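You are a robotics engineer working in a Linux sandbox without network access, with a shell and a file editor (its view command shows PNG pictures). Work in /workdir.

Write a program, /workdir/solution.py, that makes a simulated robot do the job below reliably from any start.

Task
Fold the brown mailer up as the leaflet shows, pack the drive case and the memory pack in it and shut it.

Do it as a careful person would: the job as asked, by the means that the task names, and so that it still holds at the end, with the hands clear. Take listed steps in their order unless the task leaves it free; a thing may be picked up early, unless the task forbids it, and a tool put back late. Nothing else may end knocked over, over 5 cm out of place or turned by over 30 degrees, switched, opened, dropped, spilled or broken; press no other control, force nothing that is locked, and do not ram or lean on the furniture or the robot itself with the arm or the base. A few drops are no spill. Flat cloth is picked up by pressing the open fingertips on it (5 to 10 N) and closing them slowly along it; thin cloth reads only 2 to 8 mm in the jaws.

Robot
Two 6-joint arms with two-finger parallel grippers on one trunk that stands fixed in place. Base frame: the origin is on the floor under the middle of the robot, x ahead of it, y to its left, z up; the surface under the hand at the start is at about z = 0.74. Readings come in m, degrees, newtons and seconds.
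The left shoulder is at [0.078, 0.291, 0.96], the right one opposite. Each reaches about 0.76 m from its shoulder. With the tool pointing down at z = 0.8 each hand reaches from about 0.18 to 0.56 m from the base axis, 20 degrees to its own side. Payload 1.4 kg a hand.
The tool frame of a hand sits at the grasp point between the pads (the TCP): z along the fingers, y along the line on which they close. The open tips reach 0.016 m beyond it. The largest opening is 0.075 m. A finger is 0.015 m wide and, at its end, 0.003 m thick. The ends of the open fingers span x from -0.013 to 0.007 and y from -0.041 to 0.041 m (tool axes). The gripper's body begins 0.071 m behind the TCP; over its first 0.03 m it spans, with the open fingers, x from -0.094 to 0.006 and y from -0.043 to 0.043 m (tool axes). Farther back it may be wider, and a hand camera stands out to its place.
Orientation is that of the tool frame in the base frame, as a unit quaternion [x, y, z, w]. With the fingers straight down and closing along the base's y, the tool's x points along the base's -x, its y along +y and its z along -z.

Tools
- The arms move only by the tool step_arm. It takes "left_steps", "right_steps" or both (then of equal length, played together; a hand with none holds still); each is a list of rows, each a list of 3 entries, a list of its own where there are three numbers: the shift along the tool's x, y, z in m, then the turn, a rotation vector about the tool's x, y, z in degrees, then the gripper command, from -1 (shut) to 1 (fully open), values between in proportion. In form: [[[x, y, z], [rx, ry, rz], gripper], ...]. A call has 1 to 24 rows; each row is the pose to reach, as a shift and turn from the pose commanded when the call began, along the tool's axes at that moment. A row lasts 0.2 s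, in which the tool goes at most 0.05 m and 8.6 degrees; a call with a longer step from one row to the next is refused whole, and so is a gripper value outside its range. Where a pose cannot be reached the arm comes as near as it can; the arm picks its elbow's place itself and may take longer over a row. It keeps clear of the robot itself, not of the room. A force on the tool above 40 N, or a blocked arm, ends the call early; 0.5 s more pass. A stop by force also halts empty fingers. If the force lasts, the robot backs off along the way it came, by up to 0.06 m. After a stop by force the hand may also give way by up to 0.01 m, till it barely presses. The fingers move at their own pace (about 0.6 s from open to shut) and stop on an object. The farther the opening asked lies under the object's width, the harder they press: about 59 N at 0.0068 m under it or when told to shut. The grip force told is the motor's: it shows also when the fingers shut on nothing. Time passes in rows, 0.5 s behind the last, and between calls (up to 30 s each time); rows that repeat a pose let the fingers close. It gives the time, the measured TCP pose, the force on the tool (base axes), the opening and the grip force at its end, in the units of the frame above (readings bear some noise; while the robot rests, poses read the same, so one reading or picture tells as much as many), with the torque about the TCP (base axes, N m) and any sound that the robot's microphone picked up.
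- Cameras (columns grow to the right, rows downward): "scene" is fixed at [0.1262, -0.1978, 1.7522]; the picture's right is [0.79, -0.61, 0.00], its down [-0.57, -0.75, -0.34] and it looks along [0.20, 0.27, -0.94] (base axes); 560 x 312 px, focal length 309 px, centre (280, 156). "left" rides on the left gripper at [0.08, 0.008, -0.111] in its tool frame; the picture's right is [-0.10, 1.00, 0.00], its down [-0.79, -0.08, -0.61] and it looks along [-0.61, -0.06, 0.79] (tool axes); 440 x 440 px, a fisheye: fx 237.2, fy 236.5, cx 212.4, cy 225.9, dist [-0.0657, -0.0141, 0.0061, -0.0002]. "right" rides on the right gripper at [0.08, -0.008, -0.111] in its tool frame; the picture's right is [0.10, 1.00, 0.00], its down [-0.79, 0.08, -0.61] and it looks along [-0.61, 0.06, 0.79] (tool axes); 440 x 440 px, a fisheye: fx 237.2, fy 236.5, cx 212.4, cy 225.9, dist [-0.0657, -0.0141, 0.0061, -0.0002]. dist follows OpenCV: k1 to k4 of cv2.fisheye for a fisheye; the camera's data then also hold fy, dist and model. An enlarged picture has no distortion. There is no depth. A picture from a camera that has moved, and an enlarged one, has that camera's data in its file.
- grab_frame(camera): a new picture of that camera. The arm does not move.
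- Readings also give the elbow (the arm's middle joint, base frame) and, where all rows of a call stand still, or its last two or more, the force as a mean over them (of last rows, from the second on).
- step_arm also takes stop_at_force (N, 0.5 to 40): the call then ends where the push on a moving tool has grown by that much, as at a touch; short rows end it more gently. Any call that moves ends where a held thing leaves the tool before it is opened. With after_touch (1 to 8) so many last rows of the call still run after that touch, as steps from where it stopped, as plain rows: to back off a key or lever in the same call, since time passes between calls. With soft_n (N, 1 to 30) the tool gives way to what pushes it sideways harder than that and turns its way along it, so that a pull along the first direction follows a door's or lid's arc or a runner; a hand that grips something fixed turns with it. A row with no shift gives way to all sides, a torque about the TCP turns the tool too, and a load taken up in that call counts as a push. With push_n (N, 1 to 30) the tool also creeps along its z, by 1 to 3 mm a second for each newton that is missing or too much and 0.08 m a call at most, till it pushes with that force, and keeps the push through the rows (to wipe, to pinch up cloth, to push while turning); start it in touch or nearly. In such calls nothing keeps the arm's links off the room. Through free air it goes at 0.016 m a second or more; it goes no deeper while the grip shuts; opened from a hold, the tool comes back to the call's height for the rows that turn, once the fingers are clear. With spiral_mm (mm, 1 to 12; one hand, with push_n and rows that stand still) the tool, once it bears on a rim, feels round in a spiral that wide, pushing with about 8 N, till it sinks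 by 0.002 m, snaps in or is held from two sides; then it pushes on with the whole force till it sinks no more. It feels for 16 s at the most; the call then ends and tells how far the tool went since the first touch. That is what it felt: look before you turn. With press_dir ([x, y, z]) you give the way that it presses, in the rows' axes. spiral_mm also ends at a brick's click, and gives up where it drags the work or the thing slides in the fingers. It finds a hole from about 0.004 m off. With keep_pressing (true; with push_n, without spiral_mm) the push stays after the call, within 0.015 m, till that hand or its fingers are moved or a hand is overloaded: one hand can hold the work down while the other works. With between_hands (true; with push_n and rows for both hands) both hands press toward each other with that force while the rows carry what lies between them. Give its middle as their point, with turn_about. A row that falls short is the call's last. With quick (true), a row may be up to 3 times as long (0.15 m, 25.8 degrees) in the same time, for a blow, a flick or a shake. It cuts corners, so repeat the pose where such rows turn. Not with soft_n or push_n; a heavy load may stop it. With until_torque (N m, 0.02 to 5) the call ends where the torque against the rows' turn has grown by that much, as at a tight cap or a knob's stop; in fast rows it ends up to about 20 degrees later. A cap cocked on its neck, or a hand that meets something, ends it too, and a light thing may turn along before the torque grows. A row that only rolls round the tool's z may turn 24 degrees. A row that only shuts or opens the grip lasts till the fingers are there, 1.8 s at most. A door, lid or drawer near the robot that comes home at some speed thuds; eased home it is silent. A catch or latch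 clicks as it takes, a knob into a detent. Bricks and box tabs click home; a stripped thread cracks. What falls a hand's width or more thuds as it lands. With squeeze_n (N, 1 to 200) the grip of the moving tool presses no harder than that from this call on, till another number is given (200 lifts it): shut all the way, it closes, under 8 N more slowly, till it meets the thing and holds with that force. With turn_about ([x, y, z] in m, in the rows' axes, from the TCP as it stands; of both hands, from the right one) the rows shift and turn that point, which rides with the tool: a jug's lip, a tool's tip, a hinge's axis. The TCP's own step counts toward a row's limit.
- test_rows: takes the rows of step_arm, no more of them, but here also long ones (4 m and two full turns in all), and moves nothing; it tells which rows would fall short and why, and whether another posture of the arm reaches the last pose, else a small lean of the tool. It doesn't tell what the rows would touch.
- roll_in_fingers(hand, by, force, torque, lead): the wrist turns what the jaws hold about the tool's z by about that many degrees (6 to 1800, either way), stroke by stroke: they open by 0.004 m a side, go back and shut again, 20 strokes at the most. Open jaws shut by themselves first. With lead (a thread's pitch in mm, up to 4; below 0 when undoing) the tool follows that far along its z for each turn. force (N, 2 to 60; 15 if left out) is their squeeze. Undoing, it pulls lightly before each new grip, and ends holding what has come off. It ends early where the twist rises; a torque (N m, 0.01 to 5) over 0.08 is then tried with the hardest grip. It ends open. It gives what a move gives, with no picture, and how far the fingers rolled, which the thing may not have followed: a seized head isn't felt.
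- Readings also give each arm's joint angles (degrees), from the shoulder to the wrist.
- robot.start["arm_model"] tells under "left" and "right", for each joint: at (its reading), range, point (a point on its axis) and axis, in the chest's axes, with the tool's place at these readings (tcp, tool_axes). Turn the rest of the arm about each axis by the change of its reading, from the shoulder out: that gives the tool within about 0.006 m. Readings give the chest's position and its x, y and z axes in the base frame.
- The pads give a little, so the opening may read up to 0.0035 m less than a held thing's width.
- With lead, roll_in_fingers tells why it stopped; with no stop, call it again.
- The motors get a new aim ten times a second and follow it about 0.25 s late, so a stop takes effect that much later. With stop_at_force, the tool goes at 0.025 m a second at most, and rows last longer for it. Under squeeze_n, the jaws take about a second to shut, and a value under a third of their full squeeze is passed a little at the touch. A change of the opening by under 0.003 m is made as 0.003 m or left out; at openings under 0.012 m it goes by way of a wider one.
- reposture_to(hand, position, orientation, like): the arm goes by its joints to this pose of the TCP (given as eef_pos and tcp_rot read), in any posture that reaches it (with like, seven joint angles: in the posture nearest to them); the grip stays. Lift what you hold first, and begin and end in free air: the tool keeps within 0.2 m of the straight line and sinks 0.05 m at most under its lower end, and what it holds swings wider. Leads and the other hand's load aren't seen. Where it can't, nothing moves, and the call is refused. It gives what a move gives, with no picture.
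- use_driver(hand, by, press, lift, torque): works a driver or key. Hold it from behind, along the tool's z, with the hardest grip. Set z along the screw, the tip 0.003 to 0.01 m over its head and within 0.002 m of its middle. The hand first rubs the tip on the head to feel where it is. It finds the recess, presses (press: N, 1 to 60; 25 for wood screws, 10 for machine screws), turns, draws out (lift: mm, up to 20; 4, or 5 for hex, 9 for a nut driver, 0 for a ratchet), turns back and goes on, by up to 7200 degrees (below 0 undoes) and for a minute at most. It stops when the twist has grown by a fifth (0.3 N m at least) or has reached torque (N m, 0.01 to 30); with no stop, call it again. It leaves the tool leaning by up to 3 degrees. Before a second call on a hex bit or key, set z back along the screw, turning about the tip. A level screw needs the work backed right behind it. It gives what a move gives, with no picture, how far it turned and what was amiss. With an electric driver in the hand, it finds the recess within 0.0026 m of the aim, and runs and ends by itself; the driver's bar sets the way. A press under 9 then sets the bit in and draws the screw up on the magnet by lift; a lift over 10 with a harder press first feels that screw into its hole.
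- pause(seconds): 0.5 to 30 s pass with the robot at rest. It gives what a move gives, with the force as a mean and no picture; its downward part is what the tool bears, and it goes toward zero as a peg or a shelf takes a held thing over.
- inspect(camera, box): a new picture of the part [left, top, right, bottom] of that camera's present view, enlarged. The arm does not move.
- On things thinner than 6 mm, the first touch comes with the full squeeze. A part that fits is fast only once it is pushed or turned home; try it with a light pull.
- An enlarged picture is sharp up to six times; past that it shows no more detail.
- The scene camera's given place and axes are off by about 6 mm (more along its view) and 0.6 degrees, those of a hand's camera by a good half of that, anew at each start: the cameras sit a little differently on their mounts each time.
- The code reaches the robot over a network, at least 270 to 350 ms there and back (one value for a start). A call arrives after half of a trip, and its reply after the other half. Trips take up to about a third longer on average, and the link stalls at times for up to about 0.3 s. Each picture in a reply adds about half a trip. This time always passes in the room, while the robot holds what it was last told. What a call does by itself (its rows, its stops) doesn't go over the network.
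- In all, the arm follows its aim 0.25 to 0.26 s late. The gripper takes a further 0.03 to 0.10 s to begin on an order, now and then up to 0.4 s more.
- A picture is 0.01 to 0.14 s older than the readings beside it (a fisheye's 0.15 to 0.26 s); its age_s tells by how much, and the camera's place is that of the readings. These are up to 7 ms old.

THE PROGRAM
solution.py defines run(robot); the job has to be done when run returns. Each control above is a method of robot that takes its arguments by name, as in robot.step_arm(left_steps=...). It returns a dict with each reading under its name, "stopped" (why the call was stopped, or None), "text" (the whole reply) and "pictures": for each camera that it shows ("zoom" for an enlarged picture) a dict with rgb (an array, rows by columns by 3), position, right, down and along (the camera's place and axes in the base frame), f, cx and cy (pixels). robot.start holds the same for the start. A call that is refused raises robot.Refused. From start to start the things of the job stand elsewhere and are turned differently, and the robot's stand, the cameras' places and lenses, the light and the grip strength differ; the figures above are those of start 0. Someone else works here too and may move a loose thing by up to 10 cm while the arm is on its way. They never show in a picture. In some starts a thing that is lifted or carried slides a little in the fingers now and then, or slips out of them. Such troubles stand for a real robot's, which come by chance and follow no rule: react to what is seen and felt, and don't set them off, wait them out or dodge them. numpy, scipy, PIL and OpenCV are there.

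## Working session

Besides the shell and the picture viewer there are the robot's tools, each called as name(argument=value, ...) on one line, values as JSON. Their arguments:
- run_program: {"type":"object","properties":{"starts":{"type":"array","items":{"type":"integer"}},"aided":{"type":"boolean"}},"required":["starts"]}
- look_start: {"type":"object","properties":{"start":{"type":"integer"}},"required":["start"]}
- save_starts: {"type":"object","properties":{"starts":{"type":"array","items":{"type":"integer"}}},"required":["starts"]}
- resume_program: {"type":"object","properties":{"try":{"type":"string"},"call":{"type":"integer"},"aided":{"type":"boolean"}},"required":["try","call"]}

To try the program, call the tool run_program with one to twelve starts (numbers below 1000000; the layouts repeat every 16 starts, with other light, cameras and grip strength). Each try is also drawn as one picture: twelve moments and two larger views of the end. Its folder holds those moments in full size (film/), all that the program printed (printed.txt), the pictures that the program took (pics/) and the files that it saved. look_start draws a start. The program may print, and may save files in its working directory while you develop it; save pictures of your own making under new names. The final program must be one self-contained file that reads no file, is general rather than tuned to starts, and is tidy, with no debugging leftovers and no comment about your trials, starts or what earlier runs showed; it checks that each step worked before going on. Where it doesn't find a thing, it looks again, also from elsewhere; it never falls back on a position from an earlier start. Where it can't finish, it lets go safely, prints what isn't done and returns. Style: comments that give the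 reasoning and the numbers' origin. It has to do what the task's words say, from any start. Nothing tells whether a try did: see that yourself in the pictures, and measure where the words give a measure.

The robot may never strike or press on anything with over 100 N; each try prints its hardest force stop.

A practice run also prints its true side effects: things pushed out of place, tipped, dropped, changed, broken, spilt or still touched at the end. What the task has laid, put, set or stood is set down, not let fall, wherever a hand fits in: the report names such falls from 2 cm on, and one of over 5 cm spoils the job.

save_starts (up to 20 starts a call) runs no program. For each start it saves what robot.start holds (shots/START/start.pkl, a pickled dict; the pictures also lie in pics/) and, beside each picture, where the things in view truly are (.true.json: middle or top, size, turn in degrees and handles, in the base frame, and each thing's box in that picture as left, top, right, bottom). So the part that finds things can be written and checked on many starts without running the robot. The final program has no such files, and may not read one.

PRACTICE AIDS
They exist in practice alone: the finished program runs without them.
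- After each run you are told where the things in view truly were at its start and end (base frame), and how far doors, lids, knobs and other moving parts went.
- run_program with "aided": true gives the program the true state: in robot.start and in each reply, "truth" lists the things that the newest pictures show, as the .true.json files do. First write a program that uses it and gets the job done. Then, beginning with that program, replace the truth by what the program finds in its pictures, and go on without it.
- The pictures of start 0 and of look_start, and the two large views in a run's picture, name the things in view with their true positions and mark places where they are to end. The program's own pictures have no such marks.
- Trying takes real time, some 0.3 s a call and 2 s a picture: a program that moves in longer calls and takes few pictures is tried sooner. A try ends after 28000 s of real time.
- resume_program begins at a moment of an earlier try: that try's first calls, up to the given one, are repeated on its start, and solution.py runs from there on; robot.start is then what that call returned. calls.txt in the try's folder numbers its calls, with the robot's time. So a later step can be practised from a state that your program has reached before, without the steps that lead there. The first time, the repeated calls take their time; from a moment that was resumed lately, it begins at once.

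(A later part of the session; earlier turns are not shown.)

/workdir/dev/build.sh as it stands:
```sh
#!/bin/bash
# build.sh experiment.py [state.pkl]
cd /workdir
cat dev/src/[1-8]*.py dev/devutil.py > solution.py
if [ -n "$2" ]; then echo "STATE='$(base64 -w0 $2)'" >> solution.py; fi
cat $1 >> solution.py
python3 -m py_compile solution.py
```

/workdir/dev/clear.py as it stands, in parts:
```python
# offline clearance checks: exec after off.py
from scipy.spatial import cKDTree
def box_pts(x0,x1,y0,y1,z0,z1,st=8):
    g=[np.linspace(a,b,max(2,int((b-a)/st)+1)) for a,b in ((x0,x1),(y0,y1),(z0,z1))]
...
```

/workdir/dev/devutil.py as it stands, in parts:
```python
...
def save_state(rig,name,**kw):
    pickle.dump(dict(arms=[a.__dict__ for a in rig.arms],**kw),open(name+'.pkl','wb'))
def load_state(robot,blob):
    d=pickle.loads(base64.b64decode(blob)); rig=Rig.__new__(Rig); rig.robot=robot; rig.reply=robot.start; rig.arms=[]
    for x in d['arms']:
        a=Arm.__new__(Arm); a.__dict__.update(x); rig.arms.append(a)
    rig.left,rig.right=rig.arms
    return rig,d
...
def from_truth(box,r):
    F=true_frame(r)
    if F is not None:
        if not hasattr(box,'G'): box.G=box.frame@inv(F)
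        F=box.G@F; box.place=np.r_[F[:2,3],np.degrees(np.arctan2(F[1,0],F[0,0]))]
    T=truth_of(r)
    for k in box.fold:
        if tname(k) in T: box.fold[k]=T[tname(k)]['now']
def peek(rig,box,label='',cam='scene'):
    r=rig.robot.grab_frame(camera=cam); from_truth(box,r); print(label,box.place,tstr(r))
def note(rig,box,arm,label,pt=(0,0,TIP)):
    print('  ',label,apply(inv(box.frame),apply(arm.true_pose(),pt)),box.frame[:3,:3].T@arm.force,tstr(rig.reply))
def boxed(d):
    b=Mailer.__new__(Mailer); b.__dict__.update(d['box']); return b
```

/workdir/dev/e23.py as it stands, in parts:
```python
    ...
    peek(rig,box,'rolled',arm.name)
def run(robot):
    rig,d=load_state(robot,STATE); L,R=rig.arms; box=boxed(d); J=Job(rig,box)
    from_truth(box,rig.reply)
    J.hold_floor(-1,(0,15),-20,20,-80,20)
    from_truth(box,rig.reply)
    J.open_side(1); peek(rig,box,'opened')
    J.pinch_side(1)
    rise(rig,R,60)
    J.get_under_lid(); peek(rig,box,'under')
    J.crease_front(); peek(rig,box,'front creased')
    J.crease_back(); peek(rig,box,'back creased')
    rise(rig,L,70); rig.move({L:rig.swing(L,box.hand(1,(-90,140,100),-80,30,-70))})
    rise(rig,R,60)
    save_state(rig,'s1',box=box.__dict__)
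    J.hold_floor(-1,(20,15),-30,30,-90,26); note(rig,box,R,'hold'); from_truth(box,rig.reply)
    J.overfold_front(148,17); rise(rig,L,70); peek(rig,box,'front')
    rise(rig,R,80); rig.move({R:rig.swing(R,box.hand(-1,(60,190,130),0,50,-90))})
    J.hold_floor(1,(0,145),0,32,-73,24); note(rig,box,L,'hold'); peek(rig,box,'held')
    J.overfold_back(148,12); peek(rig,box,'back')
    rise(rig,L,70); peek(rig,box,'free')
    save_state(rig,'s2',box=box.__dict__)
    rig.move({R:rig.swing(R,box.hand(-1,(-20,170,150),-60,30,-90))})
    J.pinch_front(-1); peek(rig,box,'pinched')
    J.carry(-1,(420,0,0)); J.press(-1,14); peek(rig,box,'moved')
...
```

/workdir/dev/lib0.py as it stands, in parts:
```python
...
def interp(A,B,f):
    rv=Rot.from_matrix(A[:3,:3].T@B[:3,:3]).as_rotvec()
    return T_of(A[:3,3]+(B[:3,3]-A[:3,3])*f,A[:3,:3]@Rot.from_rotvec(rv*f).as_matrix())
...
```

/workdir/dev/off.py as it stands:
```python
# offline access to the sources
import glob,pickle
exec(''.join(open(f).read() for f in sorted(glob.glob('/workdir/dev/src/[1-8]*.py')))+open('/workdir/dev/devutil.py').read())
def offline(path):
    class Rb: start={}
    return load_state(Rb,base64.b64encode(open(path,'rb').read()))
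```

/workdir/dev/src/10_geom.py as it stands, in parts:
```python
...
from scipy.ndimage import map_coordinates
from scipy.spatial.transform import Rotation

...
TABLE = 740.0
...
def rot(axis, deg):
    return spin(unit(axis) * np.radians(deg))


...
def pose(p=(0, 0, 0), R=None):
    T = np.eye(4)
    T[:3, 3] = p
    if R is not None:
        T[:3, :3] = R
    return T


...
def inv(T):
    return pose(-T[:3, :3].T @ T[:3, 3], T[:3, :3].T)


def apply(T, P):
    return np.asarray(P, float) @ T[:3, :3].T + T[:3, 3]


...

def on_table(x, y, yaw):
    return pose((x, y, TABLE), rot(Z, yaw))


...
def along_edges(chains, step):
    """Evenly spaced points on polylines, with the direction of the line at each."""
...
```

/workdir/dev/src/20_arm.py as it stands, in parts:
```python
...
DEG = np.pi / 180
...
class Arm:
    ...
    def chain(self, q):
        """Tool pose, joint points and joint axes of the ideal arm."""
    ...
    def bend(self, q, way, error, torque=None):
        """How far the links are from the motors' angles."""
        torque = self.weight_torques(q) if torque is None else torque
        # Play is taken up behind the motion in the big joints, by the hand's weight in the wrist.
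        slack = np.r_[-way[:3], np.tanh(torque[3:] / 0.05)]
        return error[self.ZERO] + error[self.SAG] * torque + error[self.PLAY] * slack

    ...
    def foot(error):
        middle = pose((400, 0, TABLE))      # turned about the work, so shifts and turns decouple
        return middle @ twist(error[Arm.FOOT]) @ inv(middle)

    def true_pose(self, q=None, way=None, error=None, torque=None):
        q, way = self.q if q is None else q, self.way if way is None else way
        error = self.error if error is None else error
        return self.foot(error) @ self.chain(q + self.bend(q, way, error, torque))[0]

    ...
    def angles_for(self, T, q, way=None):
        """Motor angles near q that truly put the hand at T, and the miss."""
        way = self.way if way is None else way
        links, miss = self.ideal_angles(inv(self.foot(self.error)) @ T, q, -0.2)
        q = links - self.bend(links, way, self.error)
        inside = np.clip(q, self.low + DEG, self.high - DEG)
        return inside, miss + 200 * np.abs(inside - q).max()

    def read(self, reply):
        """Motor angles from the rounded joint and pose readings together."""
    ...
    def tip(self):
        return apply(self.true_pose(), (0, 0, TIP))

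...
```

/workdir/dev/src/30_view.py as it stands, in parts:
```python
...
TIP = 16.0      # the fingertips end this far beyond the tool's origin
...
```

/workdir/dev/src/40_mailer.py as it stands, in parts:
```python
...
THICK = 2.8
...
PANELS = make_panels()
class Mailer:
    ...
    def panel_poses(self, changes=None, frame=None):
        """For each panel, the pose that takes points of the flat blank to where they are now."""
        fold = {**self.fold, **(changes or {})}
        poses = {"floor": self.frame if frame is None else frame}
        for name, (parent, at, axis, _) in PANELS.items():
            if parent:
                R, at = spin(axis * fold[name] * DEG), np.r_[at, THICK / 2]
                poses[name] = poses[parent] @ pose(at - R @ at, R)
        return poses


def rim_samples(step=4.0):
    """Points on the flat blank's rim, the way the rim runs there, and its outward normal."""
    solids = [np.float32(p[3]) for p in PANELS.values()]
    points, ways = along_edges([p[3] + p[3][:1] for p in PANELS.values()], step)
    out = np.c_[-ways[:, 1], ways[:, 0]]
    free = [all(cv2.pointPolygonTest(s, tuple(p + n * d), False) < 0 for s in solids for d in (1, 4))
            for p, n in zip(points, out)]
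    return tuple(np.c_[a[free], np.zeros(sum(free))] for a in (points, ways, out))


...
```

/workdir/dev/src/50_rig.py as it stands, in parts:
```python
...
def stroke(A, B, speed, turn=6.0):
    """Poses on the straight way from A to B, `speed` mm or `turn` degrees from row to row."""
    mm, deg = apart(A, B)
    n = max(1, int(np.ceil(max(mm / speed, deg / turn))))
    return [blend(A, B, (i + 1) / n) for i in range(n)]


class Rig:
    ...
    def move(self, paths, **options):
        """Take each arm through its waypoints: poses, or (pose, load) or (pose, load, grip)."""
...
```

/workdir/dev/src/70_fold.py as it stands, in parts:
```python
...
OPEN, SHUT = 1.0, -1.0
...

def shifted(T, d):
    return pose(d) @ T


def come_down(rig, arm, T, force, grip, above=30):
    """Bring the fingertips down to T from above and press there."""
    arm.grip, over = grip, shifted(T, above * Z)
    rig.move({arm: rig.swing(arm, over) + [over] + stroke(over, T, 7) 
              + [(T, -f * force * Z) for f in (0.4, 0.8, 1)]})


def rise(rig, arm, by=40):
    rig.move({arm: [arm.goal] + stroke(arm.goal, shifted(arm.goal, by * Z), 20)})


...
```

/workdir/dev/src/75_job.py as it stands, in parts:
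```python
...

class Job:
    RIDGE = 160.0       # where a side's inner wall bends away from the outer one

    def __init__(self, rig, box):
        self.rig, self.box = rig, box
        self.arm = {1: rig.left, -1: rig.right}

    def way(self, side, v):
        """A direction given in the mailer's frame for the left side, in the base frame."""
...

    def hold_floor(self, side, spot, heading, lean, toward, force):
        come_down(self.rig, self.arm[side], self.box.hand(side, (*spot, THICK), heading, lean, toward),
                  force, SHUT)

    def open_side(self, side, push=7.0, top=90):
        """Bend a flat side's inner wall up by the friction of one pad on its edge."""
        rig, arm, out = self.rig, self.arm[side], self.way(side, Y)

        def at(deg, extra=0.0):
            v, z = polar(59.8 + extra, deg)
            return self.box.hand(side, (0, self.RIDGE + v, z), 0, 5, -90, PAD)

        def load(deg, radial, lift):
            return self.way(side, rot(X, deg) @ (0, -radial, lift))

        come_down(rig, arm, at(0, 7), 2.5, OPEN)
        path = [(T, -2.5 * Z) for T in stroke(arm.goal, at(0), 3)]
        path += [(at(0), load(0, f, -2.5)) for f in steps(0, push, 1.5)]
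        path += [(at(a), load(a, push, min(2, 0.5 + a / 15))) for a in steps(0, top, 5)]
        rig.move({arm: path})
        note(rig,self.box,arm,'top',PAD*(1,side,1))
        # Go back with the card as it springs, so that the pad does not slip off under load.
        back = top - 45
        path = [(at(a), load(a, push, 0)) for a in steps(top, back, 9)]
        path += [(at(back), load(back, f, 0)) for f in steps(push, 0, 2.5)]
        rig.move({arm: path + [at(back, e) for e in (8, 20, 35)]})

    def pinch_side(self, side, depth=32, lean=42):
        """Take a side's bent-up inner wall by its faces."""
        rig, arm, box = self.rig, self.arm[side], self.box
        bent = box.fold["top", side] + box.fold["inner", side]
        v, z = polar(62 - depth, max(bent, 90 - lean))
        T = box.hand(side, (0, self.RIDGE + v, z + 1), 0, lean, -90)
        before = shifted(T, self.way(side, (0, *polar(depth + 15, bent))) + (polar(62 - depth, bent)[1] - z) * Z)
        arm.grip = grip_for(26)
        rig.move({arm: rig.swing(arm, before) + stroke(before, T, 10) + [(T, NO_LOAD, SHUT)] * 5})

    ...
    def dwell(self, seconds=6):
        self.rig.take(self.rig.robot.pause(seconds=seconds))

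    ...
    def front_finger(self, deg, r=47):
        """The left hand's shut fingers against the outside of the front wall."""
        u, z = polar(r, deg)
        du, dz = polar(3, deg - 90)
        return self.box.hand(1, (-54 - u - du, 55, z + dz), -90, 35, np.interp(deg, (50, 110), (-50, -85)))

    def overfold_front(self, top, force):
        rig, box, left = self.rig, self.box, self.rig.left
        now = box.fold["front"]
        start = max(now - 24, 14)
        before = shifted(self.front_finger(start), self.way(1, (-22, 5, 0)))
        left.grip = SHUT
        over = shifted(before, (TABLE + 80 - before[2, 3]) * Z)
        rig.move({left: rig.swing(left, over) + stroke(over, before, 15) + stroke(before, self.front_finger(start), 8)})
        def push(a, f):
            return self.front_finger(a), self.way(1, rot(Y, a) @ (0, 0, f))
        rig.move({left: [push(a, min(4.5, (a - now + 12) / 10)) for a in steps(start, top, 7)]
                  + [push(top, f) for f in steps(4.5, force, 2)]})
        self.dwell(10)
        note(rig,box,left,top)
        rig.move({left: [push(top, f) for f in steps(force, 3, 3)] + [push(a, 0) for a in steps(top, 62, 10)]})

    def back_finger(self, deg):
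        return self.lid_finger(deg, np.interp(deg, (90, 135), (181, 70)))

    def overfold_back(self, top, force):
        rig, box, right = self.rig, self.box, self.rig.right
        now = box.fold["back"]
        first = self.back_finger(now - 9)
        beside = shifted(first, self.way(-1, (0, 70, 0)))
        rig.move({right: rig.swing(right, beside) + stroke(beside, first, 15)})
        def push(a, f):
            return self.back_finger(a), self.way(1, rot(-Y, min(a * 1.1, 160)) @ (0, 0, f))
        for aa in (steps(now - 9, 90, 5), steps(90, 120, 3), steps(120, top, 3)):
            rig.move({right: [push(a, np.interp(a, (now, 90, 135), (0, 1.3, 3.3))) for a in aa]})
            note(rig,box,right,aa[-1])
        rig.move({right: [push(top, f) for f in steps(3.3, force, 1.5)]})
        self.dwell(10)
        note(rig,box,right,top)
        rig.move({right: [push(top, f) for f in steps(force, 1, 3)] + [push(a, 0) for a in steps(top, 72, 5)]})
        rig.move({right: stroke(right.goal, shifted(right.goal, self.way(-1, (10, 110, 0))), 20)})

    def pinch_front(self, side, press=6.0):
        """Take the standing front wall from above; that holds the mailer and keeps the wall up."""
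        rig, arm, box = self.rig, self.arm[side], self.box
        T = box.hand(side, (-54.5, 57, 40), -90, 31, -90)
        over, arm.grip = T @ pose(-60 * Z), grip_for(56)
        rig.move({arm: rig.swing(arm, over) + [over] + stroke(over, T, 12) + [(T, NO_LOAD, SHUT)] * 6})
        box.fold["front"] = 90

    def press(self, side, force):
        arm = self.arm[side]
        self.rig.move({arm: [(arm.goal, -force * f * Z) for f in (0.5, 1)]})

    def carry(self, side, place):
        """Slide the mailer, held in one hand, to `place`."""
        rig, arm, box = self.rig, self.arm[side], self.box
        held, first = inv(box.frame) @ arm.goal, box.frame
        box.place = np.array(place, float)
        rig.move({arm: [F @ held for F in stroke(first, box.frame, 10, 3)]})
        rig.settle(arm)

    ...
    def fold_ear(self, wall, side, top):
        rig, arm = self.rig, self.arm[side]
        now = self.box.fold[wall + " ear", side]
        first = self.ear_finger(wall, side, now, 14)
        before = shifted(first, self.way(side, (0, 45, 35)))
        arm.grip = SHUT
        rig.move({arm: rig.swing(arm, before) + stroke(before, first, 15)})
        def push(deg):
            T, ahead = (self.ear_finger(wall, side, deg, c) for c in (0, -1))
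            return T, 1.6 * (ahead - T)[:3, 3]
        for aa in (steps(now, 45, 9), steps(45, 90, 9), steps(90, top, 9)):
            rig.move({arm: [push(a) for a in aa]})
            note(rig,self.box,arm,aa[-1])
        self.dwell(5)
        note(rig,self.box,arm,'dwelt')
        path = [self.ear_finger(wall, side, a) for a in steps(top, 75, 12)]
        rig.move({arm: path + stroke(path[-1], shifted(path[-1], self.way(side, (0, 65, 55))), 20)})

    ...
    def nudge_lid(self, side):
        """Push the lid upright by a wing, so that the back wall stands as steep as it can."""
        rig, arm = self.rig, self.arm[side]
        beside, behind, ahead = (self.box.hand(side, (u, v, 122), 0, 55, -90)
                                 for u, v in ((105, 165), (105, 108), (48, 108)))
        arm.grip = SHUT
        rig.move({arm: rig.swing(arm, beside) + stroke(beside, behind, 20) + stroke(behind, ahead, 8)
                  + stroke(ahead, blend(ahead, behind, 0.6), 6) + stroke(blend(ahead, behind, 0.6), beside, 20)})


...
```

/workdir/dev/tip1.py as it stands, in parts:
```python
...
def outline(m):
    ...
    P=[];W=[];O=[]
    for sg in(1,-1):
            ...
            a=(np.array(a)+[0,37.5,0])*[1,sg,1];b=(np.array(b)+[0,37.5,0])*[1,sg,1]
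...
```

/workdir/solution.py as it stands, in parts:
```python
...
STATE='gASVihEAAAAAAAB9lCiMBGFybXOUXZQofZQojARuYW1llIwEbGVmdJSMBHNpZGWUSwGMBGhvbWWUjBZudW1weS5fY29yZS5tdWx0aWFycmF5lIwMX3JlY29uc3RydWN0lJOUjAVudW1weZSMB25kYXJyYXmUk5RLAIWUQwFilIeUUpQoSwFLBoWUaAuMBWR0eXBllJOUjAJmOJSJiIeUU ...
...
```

resume_program(try="044_start3", call=135, aided=true)

```text
start 3: the program ran to its end; ended at 374 s after 18 calls; force stops 0; side effects: mailer front is still touched; picture: runs/045_start3/film.png
truly, at the start (base frame, m): brown mailer middle [0.383, -0.011, 0.741], turned -83.0 degrees; drive case middle [0.408, 0.301, 0.748], turned -161.0 degrees; brown mailer inside top [0.387, -0.011, 0.743], turned -83.0 degrees; memory pack middle [0.384, -0.375, 0.748], turned -52.0 degrees; brown mailer right inner wall middle [0.408, -0.201, 0.741], turned to 0.0 degrees (shut 90.0, open 0.0); brown mailer right wall top middle [0.404, -0.168, 0.741], turned to 0.0 degrees (shut 90.0, open 0.0); brown mailer right front ear middle [0.316, -0.135, 0.741], turned to -0.0 degrees (shut 90.0, open 0.0); brown mailer right outer wall middle [0.4, -0.134, 0.741], turned to -0.0 degrees (shut 90.0, open 0.0); brown mailer left front ear middle [0.286, 0.091, 0.741], turned to -0.0 degrees (shut 90.0, open 0.0); brown mailer right back ear middle [0.481, -0.113, 0.741], turned to 0.0 degrees (shut 90.0, open 0.0); brown mailer left outer wall middle [0.367, 0.112, 0.741], turned to -0.0 degrees (shut 90.0, open 0.0); brown mailer left wall top middle [0.363, 0.145, 0.741], turned to 0.0 degrees (shut 90.0, open 0.0); brown mailer left inner wall middle [0.358, 0.178, 0.741], turned to 0.0 degrees (shut 90.0, open 0.0); brown mailer front wall middle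 [0.3, -0.022, 0.741], turned to 0.0 degrees (shut 90.0, open 0.0); brown mailer back wall middle [0.467, 0.0, 0.741], turned to -0.0 degrees (shut 90.0, open 0.0); brown mailer left back ear middle [0.451, 0.112, 0.741], turned to 0.0 degrees (shut 90.0, open 0.0)
truly, at the end (base frame, m): brown mailer middle [0.434, -0.01, 0.742], turned -91.0 degrees; drive case middle [0.408, 0.301, 0.748], turned -161.0 degrees; brown mailer inside top [0.438, -0.01, 0.743], turned -91.0 degrees; memory pack middle [0.384, -0.375, 0.748], turned -52.0 degrees; brown mailer right front ear middle [0.377, -0.123, 0.771], turned to -1.0 degrees (shut 90.0, open 0.0); brown mailer front wall middle [0.38, -0.009, 0.772], turned to 89.9 degrees (shut 90.0, open 0.0); brown mailer left inner wall middle [0.436, 0.096, 0.811], turned to 70.6 degrees (shut 90.0, open 0.0); brown mailer left front ear middle [0.406, 0.082, 0.771], turned to 86.5 degrees (shut 90.0, open 0.0); brown mailer left wall top middle [0.437, 0.122, 0.793], turned to 26.8 degrees (shut 90.0, open 0.0); brown mailer right outer wall middle [0.431, -0.134, 0.742], turned to 0.1 degrees (shut 90.0, open 0.0); brown mailer left outer wall middle [0.436, 0.102, 0.766], turned to 51.6 degrees (shut 90.0, open 0.0); brown mailer right wall top middle [0.431, -0.168, 0.742], turned to -0.0 degrees (shut 90.0, open 0.0); brown mailer left back ear middle [0.472, 0.082, 0.774], turned to 83.2 degrees (shut 90.0, open 0.0); brown mailer right back ear middle [0.491, -0.125, 0.77], turned to -0.8 degrees (shut 90.0, open 0.0); brown mailer left lid wing middle [0.509, 0.092, 0.854], turned to 1.4 degrees (shut 90.0, open 0.0); brown mailer back wall middle [0.493, -0.012, 0.772], turned to 79.8 degrees (shut 90.0, open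 0.0)
truly, parts that move: brown mailer right inner wall turns from 90 (shut) to 0 (open) degrees: 0 at the start, 0 to 0 on the way, 0 at the end; brown mailer right wall top turns from 90 (shut) to 0 (open) degrees: 0 at the start, 0 to 0 on the way, -0 at the end; brown mailer right front ear turns from 90 (shut) to 0 (open) degrees: -0 at the start, -1 to -0 on the way, -1 at the end; brown mailer right outer wall turns from 90 (shut) to 0 (open) degrees: -0 at the start, -0 to 0.1 on the way, 0.1 at the end; brown mailer left front ear turns from 90 (shut) to 0 (open) degrees: -0 at the start, -0 to 93.8 on the way, 86.5 at the end; brown mailer right back ear turns from 90 (shut) to 0 (open) degrees: 0 at the start, -0.8 to 0 on the way, -0.8 at the end; brown mailer left outer wall turns from 90 (shut) to 0 (open) degrees: -0 at the start, -0 to 90.5 on the way, 51.6 at the end; brown mailer left wall top turns from 90 (shut) to 0 (open) degrees: 0 at the start, 0 to 56.2 on the way, 26.8 at the end
   [95. 55.  0. 53. -2. -0.] [-24.8  93.3  54.3] [-0.   2.5 -0.8] [434 -8 741 y-1 t0] front=90 back=79 feL=90 beL=90 outerL=90 topL=29 innerL=69 wingL=2 feR=-1
   [94. 58. 16. 50. -2.  0.] [-24.3  93.1  58.4] [-0.7  1.3  1.3] [434 -9 741 y-1 t0] front=90 back=79 feL=89 beL=89 outerL=89 topL=29 innerL=69 wingL=2 feR=-1
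   [94. 54. 16. 50. -3. -5.] [-25.   93.2  53.5] [-0.9  2.2  5.2] [434 -10 741 y-1 t0] front=90 back=79 feL=89 beL=89 outerL=87 topL=18 innerL=113 wingL=1 feR=-1
   [ 94.  54.  16.  50.  -3. -10.] [-25.1  93.6  52. ] [-0.   2.1  9.3] [434 -10 741 y-1 t0] front=90 back=79 feL=89 beL=89 outerL=87 topL=18 innerL=113 wingL=1 feR=-1
   [ 94.  54.  16.  50.  -3. -15.] [-25.4  94.1  50.4] [ 1.7  1.3 14.6] [434 -10 741 y-1 t0] front=90 back=79 feL=89 beL=89 outerL=87 topL=20 innerL=113 wingL=1 feR=-1
   [ 94.  54.  16.  50.  -3. -20.] [-26.9  94.9  48.6] [ 1.5  1.  19.3] [434 -10 741 y-1 t0] front=90 back=79 feL=89 beL=89 outerL=87 topL=24 innerL=110 wingL=1 feR=-1
   [ 94.  54.  16.  50.  -3. -25.] [-29.6  95.7  45.7] [ 2.4  0.  22.5] [434 -10 741 y-1 t0] front=90 back=79 feL=89 beL=89 outerL=87 topL=26 innerL=108 wingL=1 feR=-1
   dwelt [-29.7  95.7  45.7] [ 1.3  0.8 23.4] [434 -10 741 y-1 t0] front=90 back=79 feL=89 beL=89 outerL=87 topL=26 innerL=108 wingL=1 feR=-1
pressed [424.   -8.5  -0.9] [434 -10 741 y-1 t0] front=90 back=79 feL=89 beL=89 outerL=87 topL=26 innerL=108 wingL=1 feR=-1
   [94. 54. 16. 50. -2. -6.] [-26.4  95.   52.4] [-3.4  2.1  7.9] [434 -10 741 y-1 t0] front=90 back=79 feL=89 beL=89 outerL=88 topL=22 innerL=111 wingL=1 feR=-1
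   [94. 52. 35.  0. -1. -5.] [-32.2  94.9  41.3] [-0.6  0.3  2.2] [434 -10 741 y-1 t0] front=90 back=79 feL=89 beL=89 outerL=89 topL=26 innerL=110 wingL=1 feR=-1
   [94. 38. 36.  0.  0. -3.] [-30.   95.6  32.3] [ 1.  -1.1  1.6] [434 -10 741 y-1 t0] front=90 back=79 feL=89 beL=89 outerL=88 topL=28 innerL=114 wingL=1 feR=-1
   [94. 24. 30.  0.  0. -3.] [-28.9  94.6  19.9] [-0.4  0.1  2.1] [434 -10 741 y-1 t0] front=90 back=79 feL=90 beL=90 outerL=90 topL=32 innerL=123 wingL=1 feR=-1
   [94. 19. 15.  0.  0. -3.] [-28.7  94.3  16.8] [ 1.4 -0.9  1. ] [434 -10 741 y-1 t0] front=90 back=80 feL=90 beL=90 outerL=90 topL=52 innerL=123 wingL=1 feR=-1
   shut [-28.5  90.   15.8] [ 1.6 -1.8  2. ] [434 -10 742 y-1 t0] front=90 back=80 feL=90 beL=90 outerL=90 topL=56 innerL=123 wingL=1 feR=-1
8.0
rolled [424.   -8.5  -0.9] [434 -10 742 y-1 t0] front=90 back=80 feL=86 beL=83 outerL=52 topL=27 innerL=71 wingL=1 feR=-1
```

```bash
cd /workdir
cat > dev/src/55_free.py <<'EOF'


# ------------------------------------------------------------------ free air

def grid(*spans, step):
    """Points that fill a box, given as a (low, high) span for each axis."""
    axes = [np.linspace(a, b, int(np.ceil((b - a) / step)) + 1) for a, b in spans]
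    return np.stack(np.meshgrid(*axes), -1).reshape(-1, len(spans))


# The hand's shape in the tool frame, from its stated sizes and its own camera's pictures.
# A finger is a blade: straight on the camera's side, sloping to the motor on the other.
FINGER = np.array([(x, y, z) for z in (16, 8, 0, -10, -20, -30, -40, -50, -60, -70)
                   for x, in grid((np.interp(z, (-50, -28, 16), (-94, -48, -5)), 6.5), step=14)
                   for y in (0, np.interp(z, (-62, -45, -16, 16), (30, 21, 8.7, 2.4)))])
HOUSING = np.concatenate([grid((-94, 6), (-48, 48), (-105, -71), step=20),
                          grid((-78, -10), (-34, 34), (-160, -125), step=24),
                          grid((10, 50), (-8, 8), (-135, -118), step=20),
                          grid((70, 100), (-24, 24), (-138, -102), step=18)])
# Spheres (middle, radius) that the robot keeps clear of its own stand, as test_rows tells.
GUARDED = np.array([(86, 7, -121, 33), (30, 0, -128, 30), (-34, 0, -60, 85), (-35, 0, -155, 57),
                    (0, -32, 0, 35), (0, 32, 0, 35)], float)


def hand_points(T, opening):
    finger = FINGER + opening / 2 * Y
    return apply(T, np.concatenate([finger, finger * (1, -1, 1), HOUSING]))


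def forearm_points(arm, q):
    """Points along the middle of the forearm and the wrist, which are 38 mm thick about it."""
    T, joints, _ = arm.chain(q + arm.bend(q, arm.way, arm.error))
    line = apply(arm.foot(arm.error), [*joints[2:5], apply(T, (-44, 0, -150))])
    return along_edges([line], 25)[0]


def gap_to_stand(T):
    P = apply(T, GUARDED[:, :3])
    a, b = P[:, 0] - 146, np.abs(P[:, 2] - 824) - 26
    inside = np.minimum(np.maximum(a, b), 0)
    return (np.hypot(np.maximum(a, 0), np.maximum(b, 0)) + inside - GUARDED[:, 3]).min()


def free_way(rig, arm, T, things, wanted=22.0):
    """Poses that take the arm to T, `wanted` mm clear of the points `things` and of the robot.

    Near an end that is itself closer, the way only must not get any closer than that.
    """
    other = rig.arms[arm is rig.left]
    opening = max(arm.opening, 37.5 * (arm.grip + 1))
    solids = ((cKDTree(things), 0), (cKDTree(hand_points(other.goal, other.opening)), 12),
              (cKDTree(forearm_points(other, other.aim)), 45))

    def gaps(P, q):
        hand, links = hand_points(P, opening), forearm_points(arm, q)
        near = [min(tree.query(hand, distance_upper_bound=110)[0].min(),
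                    tree.query(links, distance_upper_bound=150)[0].min() - 38) - radius
                for tree, radius in solids]
        return np.array([*near, gap_to_stand(P), hand[:, 2].min() - TABLE])

    ends = gaps(arm.goal, arm.aim), gaps(T, arm.angles_for(T, arm.aim)[0])
    needed, best = np.minimum(np.minimum(*ends) - 3, wanted), (-np.inf, None)
    detours = [np.array([back, out * arm.side, up]) for up in (0, 45, 90, 150, 220)
               for out in (0, 70, 150) for back in (0, -70)]
    for detour in sorted(detours, key=np.linalg.norm):
        level = max(arm.goal[2, 3], T[2, 3])
        stops = [shifted(P, detour + (level - P[2, 3]) * Z) for P in (arm.goal, T)]
        stops = [T] if not detour.any() else stops + [T]
        way, start, q = [], arm.goal, arm.aim
        for stop in stops:
            leg, q = swing(arm, start, q, stop)
            way, start = way + leg, stop
        worst = -np.inf if any(miss > 2 for *_, miss in way) else np.inf
        tips = np.array([P[:3, 3] for P, *_ in way])
        from_ends = np.linalg.norm(tips[:, None] - [arm.goal[:3, 3], T[:3, 3]], axis=2).min(1)
        for (P, q, _), mm in zip(way, from_ends):
            if worst < best[0]:
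                break
            worst = min(worst, (gaps(P, q) - np.minimum(needed + 0.25 * mm, wanted)).min())
        if worst >= best[0]:
            best = worst, way
        if worst >= 0:
            break
    print("      way", arm.name, len(best[1]), round(best[0], 1), detour) if best[0] < 0 else None
    return [P for P, *_ in best[1]]


def swing(arm, A, q, B, speed=24):
    """The way from pose A, at angles q, to pose B: the tips go straight, the joints turn evenly.

    Returns (pose, angles, miss) for each row, and the angles at B.
    """
    goal = arm.angles_for(B, q)[0]
    ends = [apply(P, TIP * Z) for P in (A, B)]

    def at(f):
        R = B[:3, :3] if f == 1 else arm.true_pose(q + (goal - q) * f)[:3, :3]
        return pose(ends[0] + (ends[1] - ends[0]) * f - TIP * R[:, 2], R)

    coarse = [at(f) for f in np.linspace(0, 1, 5)]
    n = 4 * max(max(mm / speed, deg / 7.5) for mm, deg in map(apart, coarse, coarse[1:]))
    rows = []
    for f in steps(0, 1, 1 / max(n, 1)):
        rows.append((at(f), *arm.angles_for(at(f), q + (goal - q) * f)))
    return rows, goal
EOF
python3 - <<'EOF'
p='/workdir/dev/src/10_geom.py'; s=open(p).read()
s=s.replace("from scipy.spatial.transform import Rotation","from scipy.spatial import cKDTree\nfrom scipy.spatial.transform import Rotation")
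s=s.replace("def on_table(",'''def shifted(T, d):
    return pose(d) @ T


def polar(r, deg):
    return r * np.cos(deg * DEG), r * np.sin(deg * DEG)


def steps(first, last, most):
    """Even steps of at most `most` from after `first` up to `last`."""
    return np.linspace(first, last, max(1, int(np.ceil(abs(last - first) / most))) + 1)[1:]


def on_table(''')
open(p,'w').write(s)
p='/workdir/dev/src/70_fold.py'; s=open(p).read()
s=s.replace('''def shifted(T, d):
    return pose(d) @ T


''','')
open(p,'w').write(s)
p='/workdir/dev/src/75_job.py'; s=open(p).read()
s=s[s.index('class Job'):]
s='\n\n'+s
s=s.replace('''    def hold_floor(self, side, spot, heading, lean, toward, force):
        come_down(self.rig, self.arm[side], self.box.hand(side, (*spot, THICK), heading, lean, toward),
                  force, SHUT)
''','''    def reach(self, side, T, grip=None):
        """The way to T through free air."""
        arm = self.arm[side]
        arm.grip = arm.grip if grip is None else grip
        return free_way(self.rig, arm, T, self.box.points())

    def go(self, side, T, grip=None):
        self.rig.move({self.arm[side]: self.reach(side, T, grip)})

    def come_down(self, side, T, force, grip, above=30):
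        """Bring the fingertips down to T from above and press there."""
        over = shifted(T, above * Z)
        self.rig.move({self.arm[side]: self.reach(side, over, grip) + [over] + stroke(over, T, 7)
                       + [(T, -f * Z) for f in steps(0, force, 6)]})

    def hold_floor(self, side, spot, heading, lean, toward, force):
        self.come_down(side, self.box.hand(side, (*spot, THICK), heading, lean, toward), force, SHUT)

    def force_on(self, arm, T, way, first, most, travel):
        """Press harder along `way` till the fingertips have got `travel` mm on; then ease off."""
        start, force = arm.tip(), first
        while force < most and (arm.tip() - start) @ way < travel:
            force += 1
            self.rig.move({arm: [(T, force * way)] * 2})
            note(self.rig,self.box,arm,f'{force} {(arm.tip() - start) @ way:.1f}')
        self.rig.move({arm: [(T, (force - 1) * way)]})
        return force - 1
''')
s=s.replace("come_down(rig, arm, at(0, 7), 2.5, OPEN)","self.come_down(side, at(0, 7), 2.5, OPEN)")
a=s.index('    def overfold_front'); b=s.index('    def back_finger')
s=s[:a]+'''    def overfold_front(self, extra):
        rig, box, left = self.rig, self.box, self.rig.left
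        now, top = box.fold["front"], 138
        start = max(now - 24, 14)
        before = shifted(self.front_finger(start), self.way(1, (-22, 5, 0)))
        rig.move({left: self.reach(1, before, SHUT) + stroke(before, self.front_finger(start), 8)})
        def push(a, f):
            return self.front_finger(a), self.way(1, rot(Y, a) @ (0, 0, f))
        rig.move({left: [push(a, min(4.5, (a - now + 12) / 10)) for a in steps(start, top, 7)]
                  + [push(top, f) for f in (5.5, 6.5, 6.5)]})
        note(rig,box,left,top)
        force = self.force_on(left, *push(top, 1), 6.5, 18, extra * 47 * DEG)
        self.dwell(8)
        note(rig,box,left,top)
        rig.move({left: [push(top, f) for f in steps(force, 3, 3)] + [push(a, 0) for a in steps(top, 62, 10)]})

'''+s[b:]
a=s.index('    def overfold_back'); b=s.index('    def pinch_front')
s=s[:a]+'''    def overfold_back(self, extra):
        rig, box, right = self.rig, self.box, self.rig.right
        now, top = box.fold["back"], 138
        first = self.back_finger(now - 9)
        beside = shifted(first, self.way(-1, (0, 70, 0)))
        rig.move({right: self.reach(-1, beside, SHUT) + stroke(beside, first, 15)})
        def push(a, f):
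            return self.back_finger(a), self.way(1, rot(-Y, a * 1.1) @ (0, 0, f))
        path = [push(a, np.interp(a, (now, 90, 135), (0, 1.3, 3.3)))
                for a in (*steps(now - 9, 90, 5), *steps(90, top, 3))]
        rig.move({right: path + [push(top, 4.5)] * 2})
        note(rig,box,right,top)
        force = self.force_on(right, *push(top, 1), 4.5, 14, extra * 70 * DEG)
        self.dwell(8)
        note(rig,box,right,top)
        rig.move({right: [push(top, f) for f in steps(force, 1, 3)] + [push(a, 0) for a in steps(top, 72, 5)]})
        rig.move({right: stroke(right.goal, shifted(right.goal, self.way(-1, (10, 110, 0))), 20)})

'''+s[b:]
s=s.replace("rig.move({arm: rig.swing(arm, over) + [over] + stroke(over, T, 12)","rig.move({arm: self.reach(side, over) + [over] + stroke(over, T, 12)")
s=s.replace("rig.move({arm: rig.swing(arm, before) + stroke(before, first, 15)})","rig.move({arm: self.reach(side, before) + stroke(before, first, 15)})")
s=s.replace("rig.move({arm: rig.swing(arm, beside) + stroke(beside, behind, 20)","rig.move({arm: self.reach(side, beside) + stroke(beside, behind, 20)")
s=s.replace("rig.move({arm: rig.swing(arm, before) + stroke(before, T, 10)","rig.move({arm: self.reach(side, before) + stroke(before, T, 10)")
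open(p,'w').write(s)
p='/workdir/dev/src/40_mailer.py'; s=open(p).read()
s=s.replace('''def rim_samples''','''    def points(self):
        """Points all over the card as it stands."""
        return np.concatenate([apply(T, SHEETS[name]) for name, T in self.panel_poses().items()])


def sheet_points(outline, step=7.0):
    corners = np.float32(outline)
    filling = [p for p in grid(*zip(corners.min(0), corners.max(0)), step=step)
               if cv2.pointPolygonTest(corners, tuple(map(float, p)), False) > 0]
    P = np.array([*filling, *along_edges([outline + outline[:1]], step)[0]])
    return np.c_[P, np.full(len(P), THICK / 2)]


SHEETS = {name: sheet_points(panel[3]) for name, panel in PANELS.items()}


def rim_samples''').replace("        return poses\n\n\n    def points","        return poses\n\n    def points")
open(p,'w').write(s)
p='/workdir/dev/src/55_free.py'; s=open(p).read()
a=s.index('def grid'); b=s.index("# The hand's shape")
g=s[a:b]; open(p,'w').write(s[:a]+s[b:])
p='/workdir/dev/src/10_geom.py'; s=open(p).read()
s=s.replace("def on_table(",g+"def on_table("); open(p,'w').write(s)
EOF
cat > /tmp/t.py <<'EOF'
exec(open('/workdir/dev/off.py').read())
import time
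rig,d=offline('/workdir/runs/043_start3/s1.pkl'); L,R=rig.arms; b=boxed(d); J=Job(rig,b)
for s,T in ((-1,b.hand(-1,(20,15,33),-30,30,-90)),(1,b.hand(1,(0,145,33),0,32,-73)),(1,shifted(J.front_finger(14),J.way(1,(-22,5,0))))):
    t=time.time(); w=J.reach(s,T); print(len(w),time.time()-t,[apply(inv(b.frame),P[:3,3]).round().tolist() for P in w[::3]])
EOF
python3 /tmp/t.py; grep -n "" runs/043_start3/calls.txt | sed -n 55,72p
```

```text
11 0.04934334754943848 [[210.0, -133.0, 120.0], [153.0, -101.0, 98.0], [96.0, -68.0, 77.0], [39.0, -34.0, 54.0]]
11 0.0438077449798584 [[-85.0, 148.0, 108.0], [-60.0, 150.0, 89.0], [-35.0, 151.0, 71.0], [-11.0, 153.0, 53.0]]
      way left 22 -6.2 [-70 150 220]
22 1.3594586849212646 [[-94.0, 157.0, 135.0], [-100.0, 187.0, 200.0], [-105.0, 216.0, 264.0], [-131.0, 156.0, 264.0], [-138.0, 123.0, 220.0], [-135.0, 105.0, 154.0], [-131.0, 86.0, 88.0], [-128.0, 67.0, 22.0]]
55:55 136.1 s pause
56:56 138.4 s step_arm
57:57 140.5 s step_arm
58:58 140.8 s grab_frame
59:59 143.1 s step_arm
60:60 145.0 s step_arm
61:61 146.7 s step_arm
62:62 152.0 s step_arm
63:63 154.9 s step_arm
64:64 160.7 s step_arm
65:65 162.1 s step_arm
66:66 173.0 s pause
67:67 176.8 s step_arm
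68:68 178.7 s step_arm
69:69 179.1 s grab_frame
70:70 181.6 s step_arm
71:71 183.7 s step_arm
72:72 189.1 s step_arm
```

```bash
cd /workdir && python3 - <<'EOF'
p='/workdir/dev/src/55_free.py'; s=open(p).read()
s=s.replace("needed, best = np.minimum(np.minimum(*ends) - 3, wanted), (-np.inf, None)","needed, best = np.minimum(*ends) - 4, (-np.inf, None)")
s=s.replace("needed + 0.25 * mm, wanted)).min())","needed + 0.1 * mm, wanted)).min())")
s=s.replace("        if worst >= best[0]:\n","        if best[1] is None or worst > best[0] + 1.5 or worst >= 0:\n")
open(p,'w').write(s)
s=open('dev/e23.py').read()
open('dev/e26.py','w').write(s[:s.index('def run')]+'''def run(robot):
    rig,d=load_state(robot,STATE); L,R=rig.arms; box=boxed(d); J=Job(rig,box)
    J.hold_floor(-1,(20,15),-30,30,-90,24); note(rig,box,R,'hold'); from_truth(box,rig.reply)
    J.overfold_front(9); rise(rig,L,30); peek(rig,box,'front')
    rise(rig,R,30); J.go(-1,box.hand(-1,(60,190,130),0,50,-90))
    J.hold_floor(1,(0,145),0,32,-73,24); note(rig,box,L,'hold'); peek(rig,box,'held')
    J.overfold_back(9); peek(rig,box,'back')
    rise(rig,L,70); peek(rig,box,'free')
    save_state(rig,'s2',box=box.__dict__)
    J.pinch_front(-1); peek(rig,box,'pinched')
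    J.carry(-1,(420,0,0)); J.press(-1,14); peek(rig,box,'moved')
    J.fold_ear('back',1,146); peek(rig,box,'back ear')
    J.fold_ear('front',1,134); peek(rig,box,'front ear')
    J.nudge_lid(1); peek(rig,box,'nudged')
    save_state(rig,'s3',box=box.__dict__)
''')
EOF
python3 /tmp/t.py; dev/build.sh dev/e26.py runs/043_start3/s1.pkl
```

```text
11 0.046521663665771484 [[210.0, -133.0, 120.0], [153.0, -101.0, 98.0], [96.0, -68.0, 77.0], [39.0, -34.0, 54.0]]
11 0.04242300987243652 [[-85.0, 148.0, 108.0], [-60.0, 150.0, 89.0], [-35.0, 151.0, 71.0], [-11.0, 153.0, 53.0]]
12 0.11588430404663086 [[-97.0, 170.0, 114.0], [-113.0, 196.0, 114.0], [-140.0, 136.0, 114.0], [-133.0, 95.0, 59.0]]
```

resume_program(try="043_start3", call=61, aided=true)

```text
start 3: the program ran to its end; ended at 306 s after 62 calls; force stops 0; side effects: mailer front is still touched; picture: runs/046_start3/film.png
truly, at the start (base frame, m): brown mailer middle [0.383, -0.011, 0.741], turned -83.0 degrees; drive case middle [0.408, 0.301, 0.748], turned -161.0 degrees; brown mailer inside top [0.387, -0.011, 0.743], turned -83.0 degrees; memory pack middle [0.384, -0.375, 0.748], turned -52.0 degrees; brown mailer right inner wall middle [0.408, -0.201, 0.741], turned to 0.0 degrees (shut 90.0, open 0.0); brown mailer right wall top middle [0.404, -0.168, 0.741], turned to 0.0 degrees (shut 90.0, open 0.0); brown mailer right front ear middle [0.316, -0.135, 0.741], turned to -0.0 degrees (shut 90.0, open 0.0); brown mailer right outer wall middle [0.4, -0.134, 0.741], turned to -0.0 degrees (shut 90.0, open 0.0); brown mailer left front ear middle [0.286, 0.091, 0.741], turned to -0.0 degrees (shut 90.0, open 0.0); brown mailer right back ear middle [0.481, -0.113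, 0.741], turned to 0.0 degrees (shut 90.0, open 0.0); brown mailer left outer wall middle [0.367, 0.112, 0.741], turned to -0.0 degrees (shut 90.0, open 0.0); brown mailer left wall top middle [0.363, 0.145, 0.741], turned to 0.0 degrees (shut 90.0, open 0.0); brown mailer left inner wall middle [0.358, 0.178, 0.741], turned to 0.0 degrees (shut 90.0, open 0.0); brown mailer front wall middle [0.3, -0.022, 0.741], turned to 0.0 degrees (shut 90.0, open 0.0); brown mailer back wall middle [0.467, 0.0, 0.741], turned to -0.0 degrees (shut 90.0, open 0.0); brown mailer left back ear middle [0.451, 0.112, 0.741], turned to 0.0 degrees (shut 90.0, open 0.0)
truly, at the end (base frame, m): brown mailer middle [0.429, -0.002, 0.741], turned -90.0 degrees; drive case middle [0.408, 0.301, 0.748], turned -161.0 degrees; brown mailer inside top [0.433, -0.002, 0.743], turned -90.0 degrees; memory pack middle [0.384, -0.375, 0.748], turned -52.0 degrees; brown mailer right front ear middle [0.372, -0.116, 0.771], turned to -10.0 degrees (shut 90.0, open 0.0); brown mailer front wall middle [0.376, -0.002, 0.772], turned to 90.4 degrees (shut 90.0, open 0.0); brown mailer left lid wing middle [0.487, 0.103, 0.855], turned to 1.3 degrees (shut 90.0, open 0.0); brown mailer right outer wall middle [0.43, -0.126, 0.742], turned to 0.2 degrees (shut 90.0, open 0.0); brown mailer right wall top middle [0.431, -0.16, 0.742], turned to -0.0 degrees (shut 90.0, open 0.0); brown mailer right back ear middle [0.49, -0.115, 0.77], turned to -10.5 degrees (shut 90.0, open 0.0); brown mailer back wall middle [0.485, -0.002, 0.772], turned to 87.0 degrees (shut 90.0, open 0.0); brown mailer right lid wing middle [0.489, -0.106, 0.855], turned to 0.0 degrees (shut 90.0, open 0.0); brown mailer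 lid middle [0.488, -0.002, 0.855], turned to 1.2 degrees (shut 90.0, open 0.0); brown mailer right inner wall middle [0.431, -0.193, 0.742], turned to 0.0 degrees (shut 90.0, open 0.0); brown mailer left back ear middle [0.461, 0.091, 0.772], turned to 83.2 degrees (shut 90.0, open 0.0); brown mailer left inner wall middle [0.428, 0.184, 0.759], turned to 26.8 degrees (shut 90.0, open 0.0)
truly, parts that move: brown mailer right inner wall turns from 90 (shut) to 0 (open) degrees: 0 at the start, 0 to 0 on the way, 0 at the end; brown mailer right wall top turns from 90 (shut) to 0 (open) degrees: 0 at the start, 0 to 0 on the way, -0 at the end; brown mailer right front ear turns from 90 (shut) to 0 (open) degrees: -0 at the start, -23 to 1.3 on the way, -10 at the end; brown mailer right outer wall turns from 90 (shut) to 0 (open) degrees: -0 at the start, -0 to 0.7 on the way, 0.2 at the end; brown mailer left front ear turns from 90 (shut) to 0 (open) degrees: -0 at the start, -23 to 143.4 on the way, 83.9 at the end; brown mailer right back ear turns from 90 (shut) to 0 (open) degrees: 0 at the start, -24.2 to 0 on the way, -10.5 at the end; brown mailer left outer wall turns from 90 (shut) to 0 (open) degrees: -0 at the start, -0.1 to 3.7 on the way, 0.1 at the end; brown mailer left wall top turns from 90 (shut) to 0 (open) degrees: 0 at the start, 0 to 16.7 on the way, 5.7 at the end
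ack=140 lid=6 feL=-10 beL=-8 topL=6 innerL=27 feR=-10 beR=-8
   7.5 5.7 [ -0.9 -47.5  47.4] [2.7 0.8 4.1] [385 -4 742 y-10 t0] back=141 lid=6 feL=-10 beL=-11 topL=6 innerL=27 feR=-10 beR=-11
   8.5 7.8 [ -2.1 -48.3  45.6] [4.1 1.3 5. ] [385 -4 742 y-10 t0] back=143 lid=6 feL=-10 beL=-13 topL=6 innerL=27 feR=-10 beR=-13
   9.5 10.4 [ -3.8 -48.8  43.6] [2.9 0.3 5.1] [385 -4 742 y-10 t0] back=144 lid=8 feL=-10 beL=-16 topL=6 innerL=27 feR=-10 beR=-16
   10.5 12.3 [ -4.9 -48.8  41.9] [3.7 2.  5.3] [385 -4 742 y-10 t0] back=145 lid=8 feL=-10 beL=-19 topL=6 innerL=27 feR=-10 beR=-19
   138 [ -5.6 -48.9  41.3] [2.3 1.1 5.9] [385 -4 742 y-10 t0] back=146 lid=8 feL=-10 beL=-24 topL=6 innerL=27 feR=-10 beR=-24
back [374.4  -2.1  -9.9] [384 -4 742 y-10 t0] front=86 back=87 lid=2 feL=-10 beL=-10 topL=6 innerL=27 beR=-10
free [374.3  -2.3 -10.1] [384 -4 742 y-10 t0] front=86 back=87 lid=2 feL=-10 beL=-10 topL=6 innerL=27 beR=-10
pinched [372.9  -2.4 -10.5] [383 -4 742 y-11 t0] front=90 back=86 feL=-10 beL=-10 topL=6 innerL=27 feR=-10 beR=-10
moved [419.9  -0.3   0.2] [430 -2 742 y0 t0] front=90 back=83 feL=-10 beL=-10 topL=6 innerL=27 feR=-10 beR=-10
   45.0 [ 33.2 119.2  16.9] [ 3.1  1.3 -2.1] [429 -2 742 y1 t0] front=90 back=83 feL=-10 beL=45 topL=6 innerL=27 feR=-10 beR=-10
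   90.0 [16.8 93.6 18.7] [ 0.7  1.3 -0.6] [429 -2 742 y1 t0] front=90 back=83 feL=-10 beL=90 topL=6 innerL=27 feR=-10 beR=-10
   146.0 [29.2 58.6 19.5] [0.5 0.6 0.7] [429 -2 741 y1 t0] front=90 back=77 feL=-10 beL=142 topL=6 innerL=27 feR=-10
   dwelt [29.3 58.6 19.5] [ 0.9  1.  -0.7] [429 -2 741 y1 t0] front=90 back=77 feL=-10 beL=142 topL=6 innerL=27 feR=-10
back ear [418.9   0.1   0.9] [429 -2 742 y1 t0] front=90 back=77 feL=-10 beL=83 topL=6 innerL=27 feR=-10 beR=-10
   45.0 [-35.4 118.9  28.4] [-2.9  2.3  0.7] [430 -2 741 y0 t0] front=90 back=77 feL=39 beL=83 topL=6 innerL=27 feR=-10 beR=-10
   90.0 [-17.   93.6  30.7] [-1.6  1.4  1.1] [430 -2 741 y0 t0] front=90 back=77 feL=91 beL=83 topL=6 innerL=27 feR=-10 beR=-10
   134.0 [-24.7  60.9  27.5] [ 3.   0.8 -0.4] [430 -2 742 y0 t0] front=90 back=77 feL=143 beL=83 topL=6 innerL=27 feR=-10 beR=-10
   dwelt [-24.8  60.9  27.5] [ 1.9  1.1 -0.2] [430 -2 742 y0 t0] front=90 back=77 feL=143 beL=83 topL=6 innerL=27 feR=-10 beR=-10
front ear [419.7  -0.3   0.4] [430 -2 742 y0 t0] front=90 back=77 feL=84 beL=83 topL=6 innerL=27 feR=-10 beR=-10
nudged [419.1  -0.3   0.4] [429 -2 742 y0 t0] front=90 back=87 lid=1 beL=83 innerL=27 wingL=1 feR=-10 beR=-10
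```

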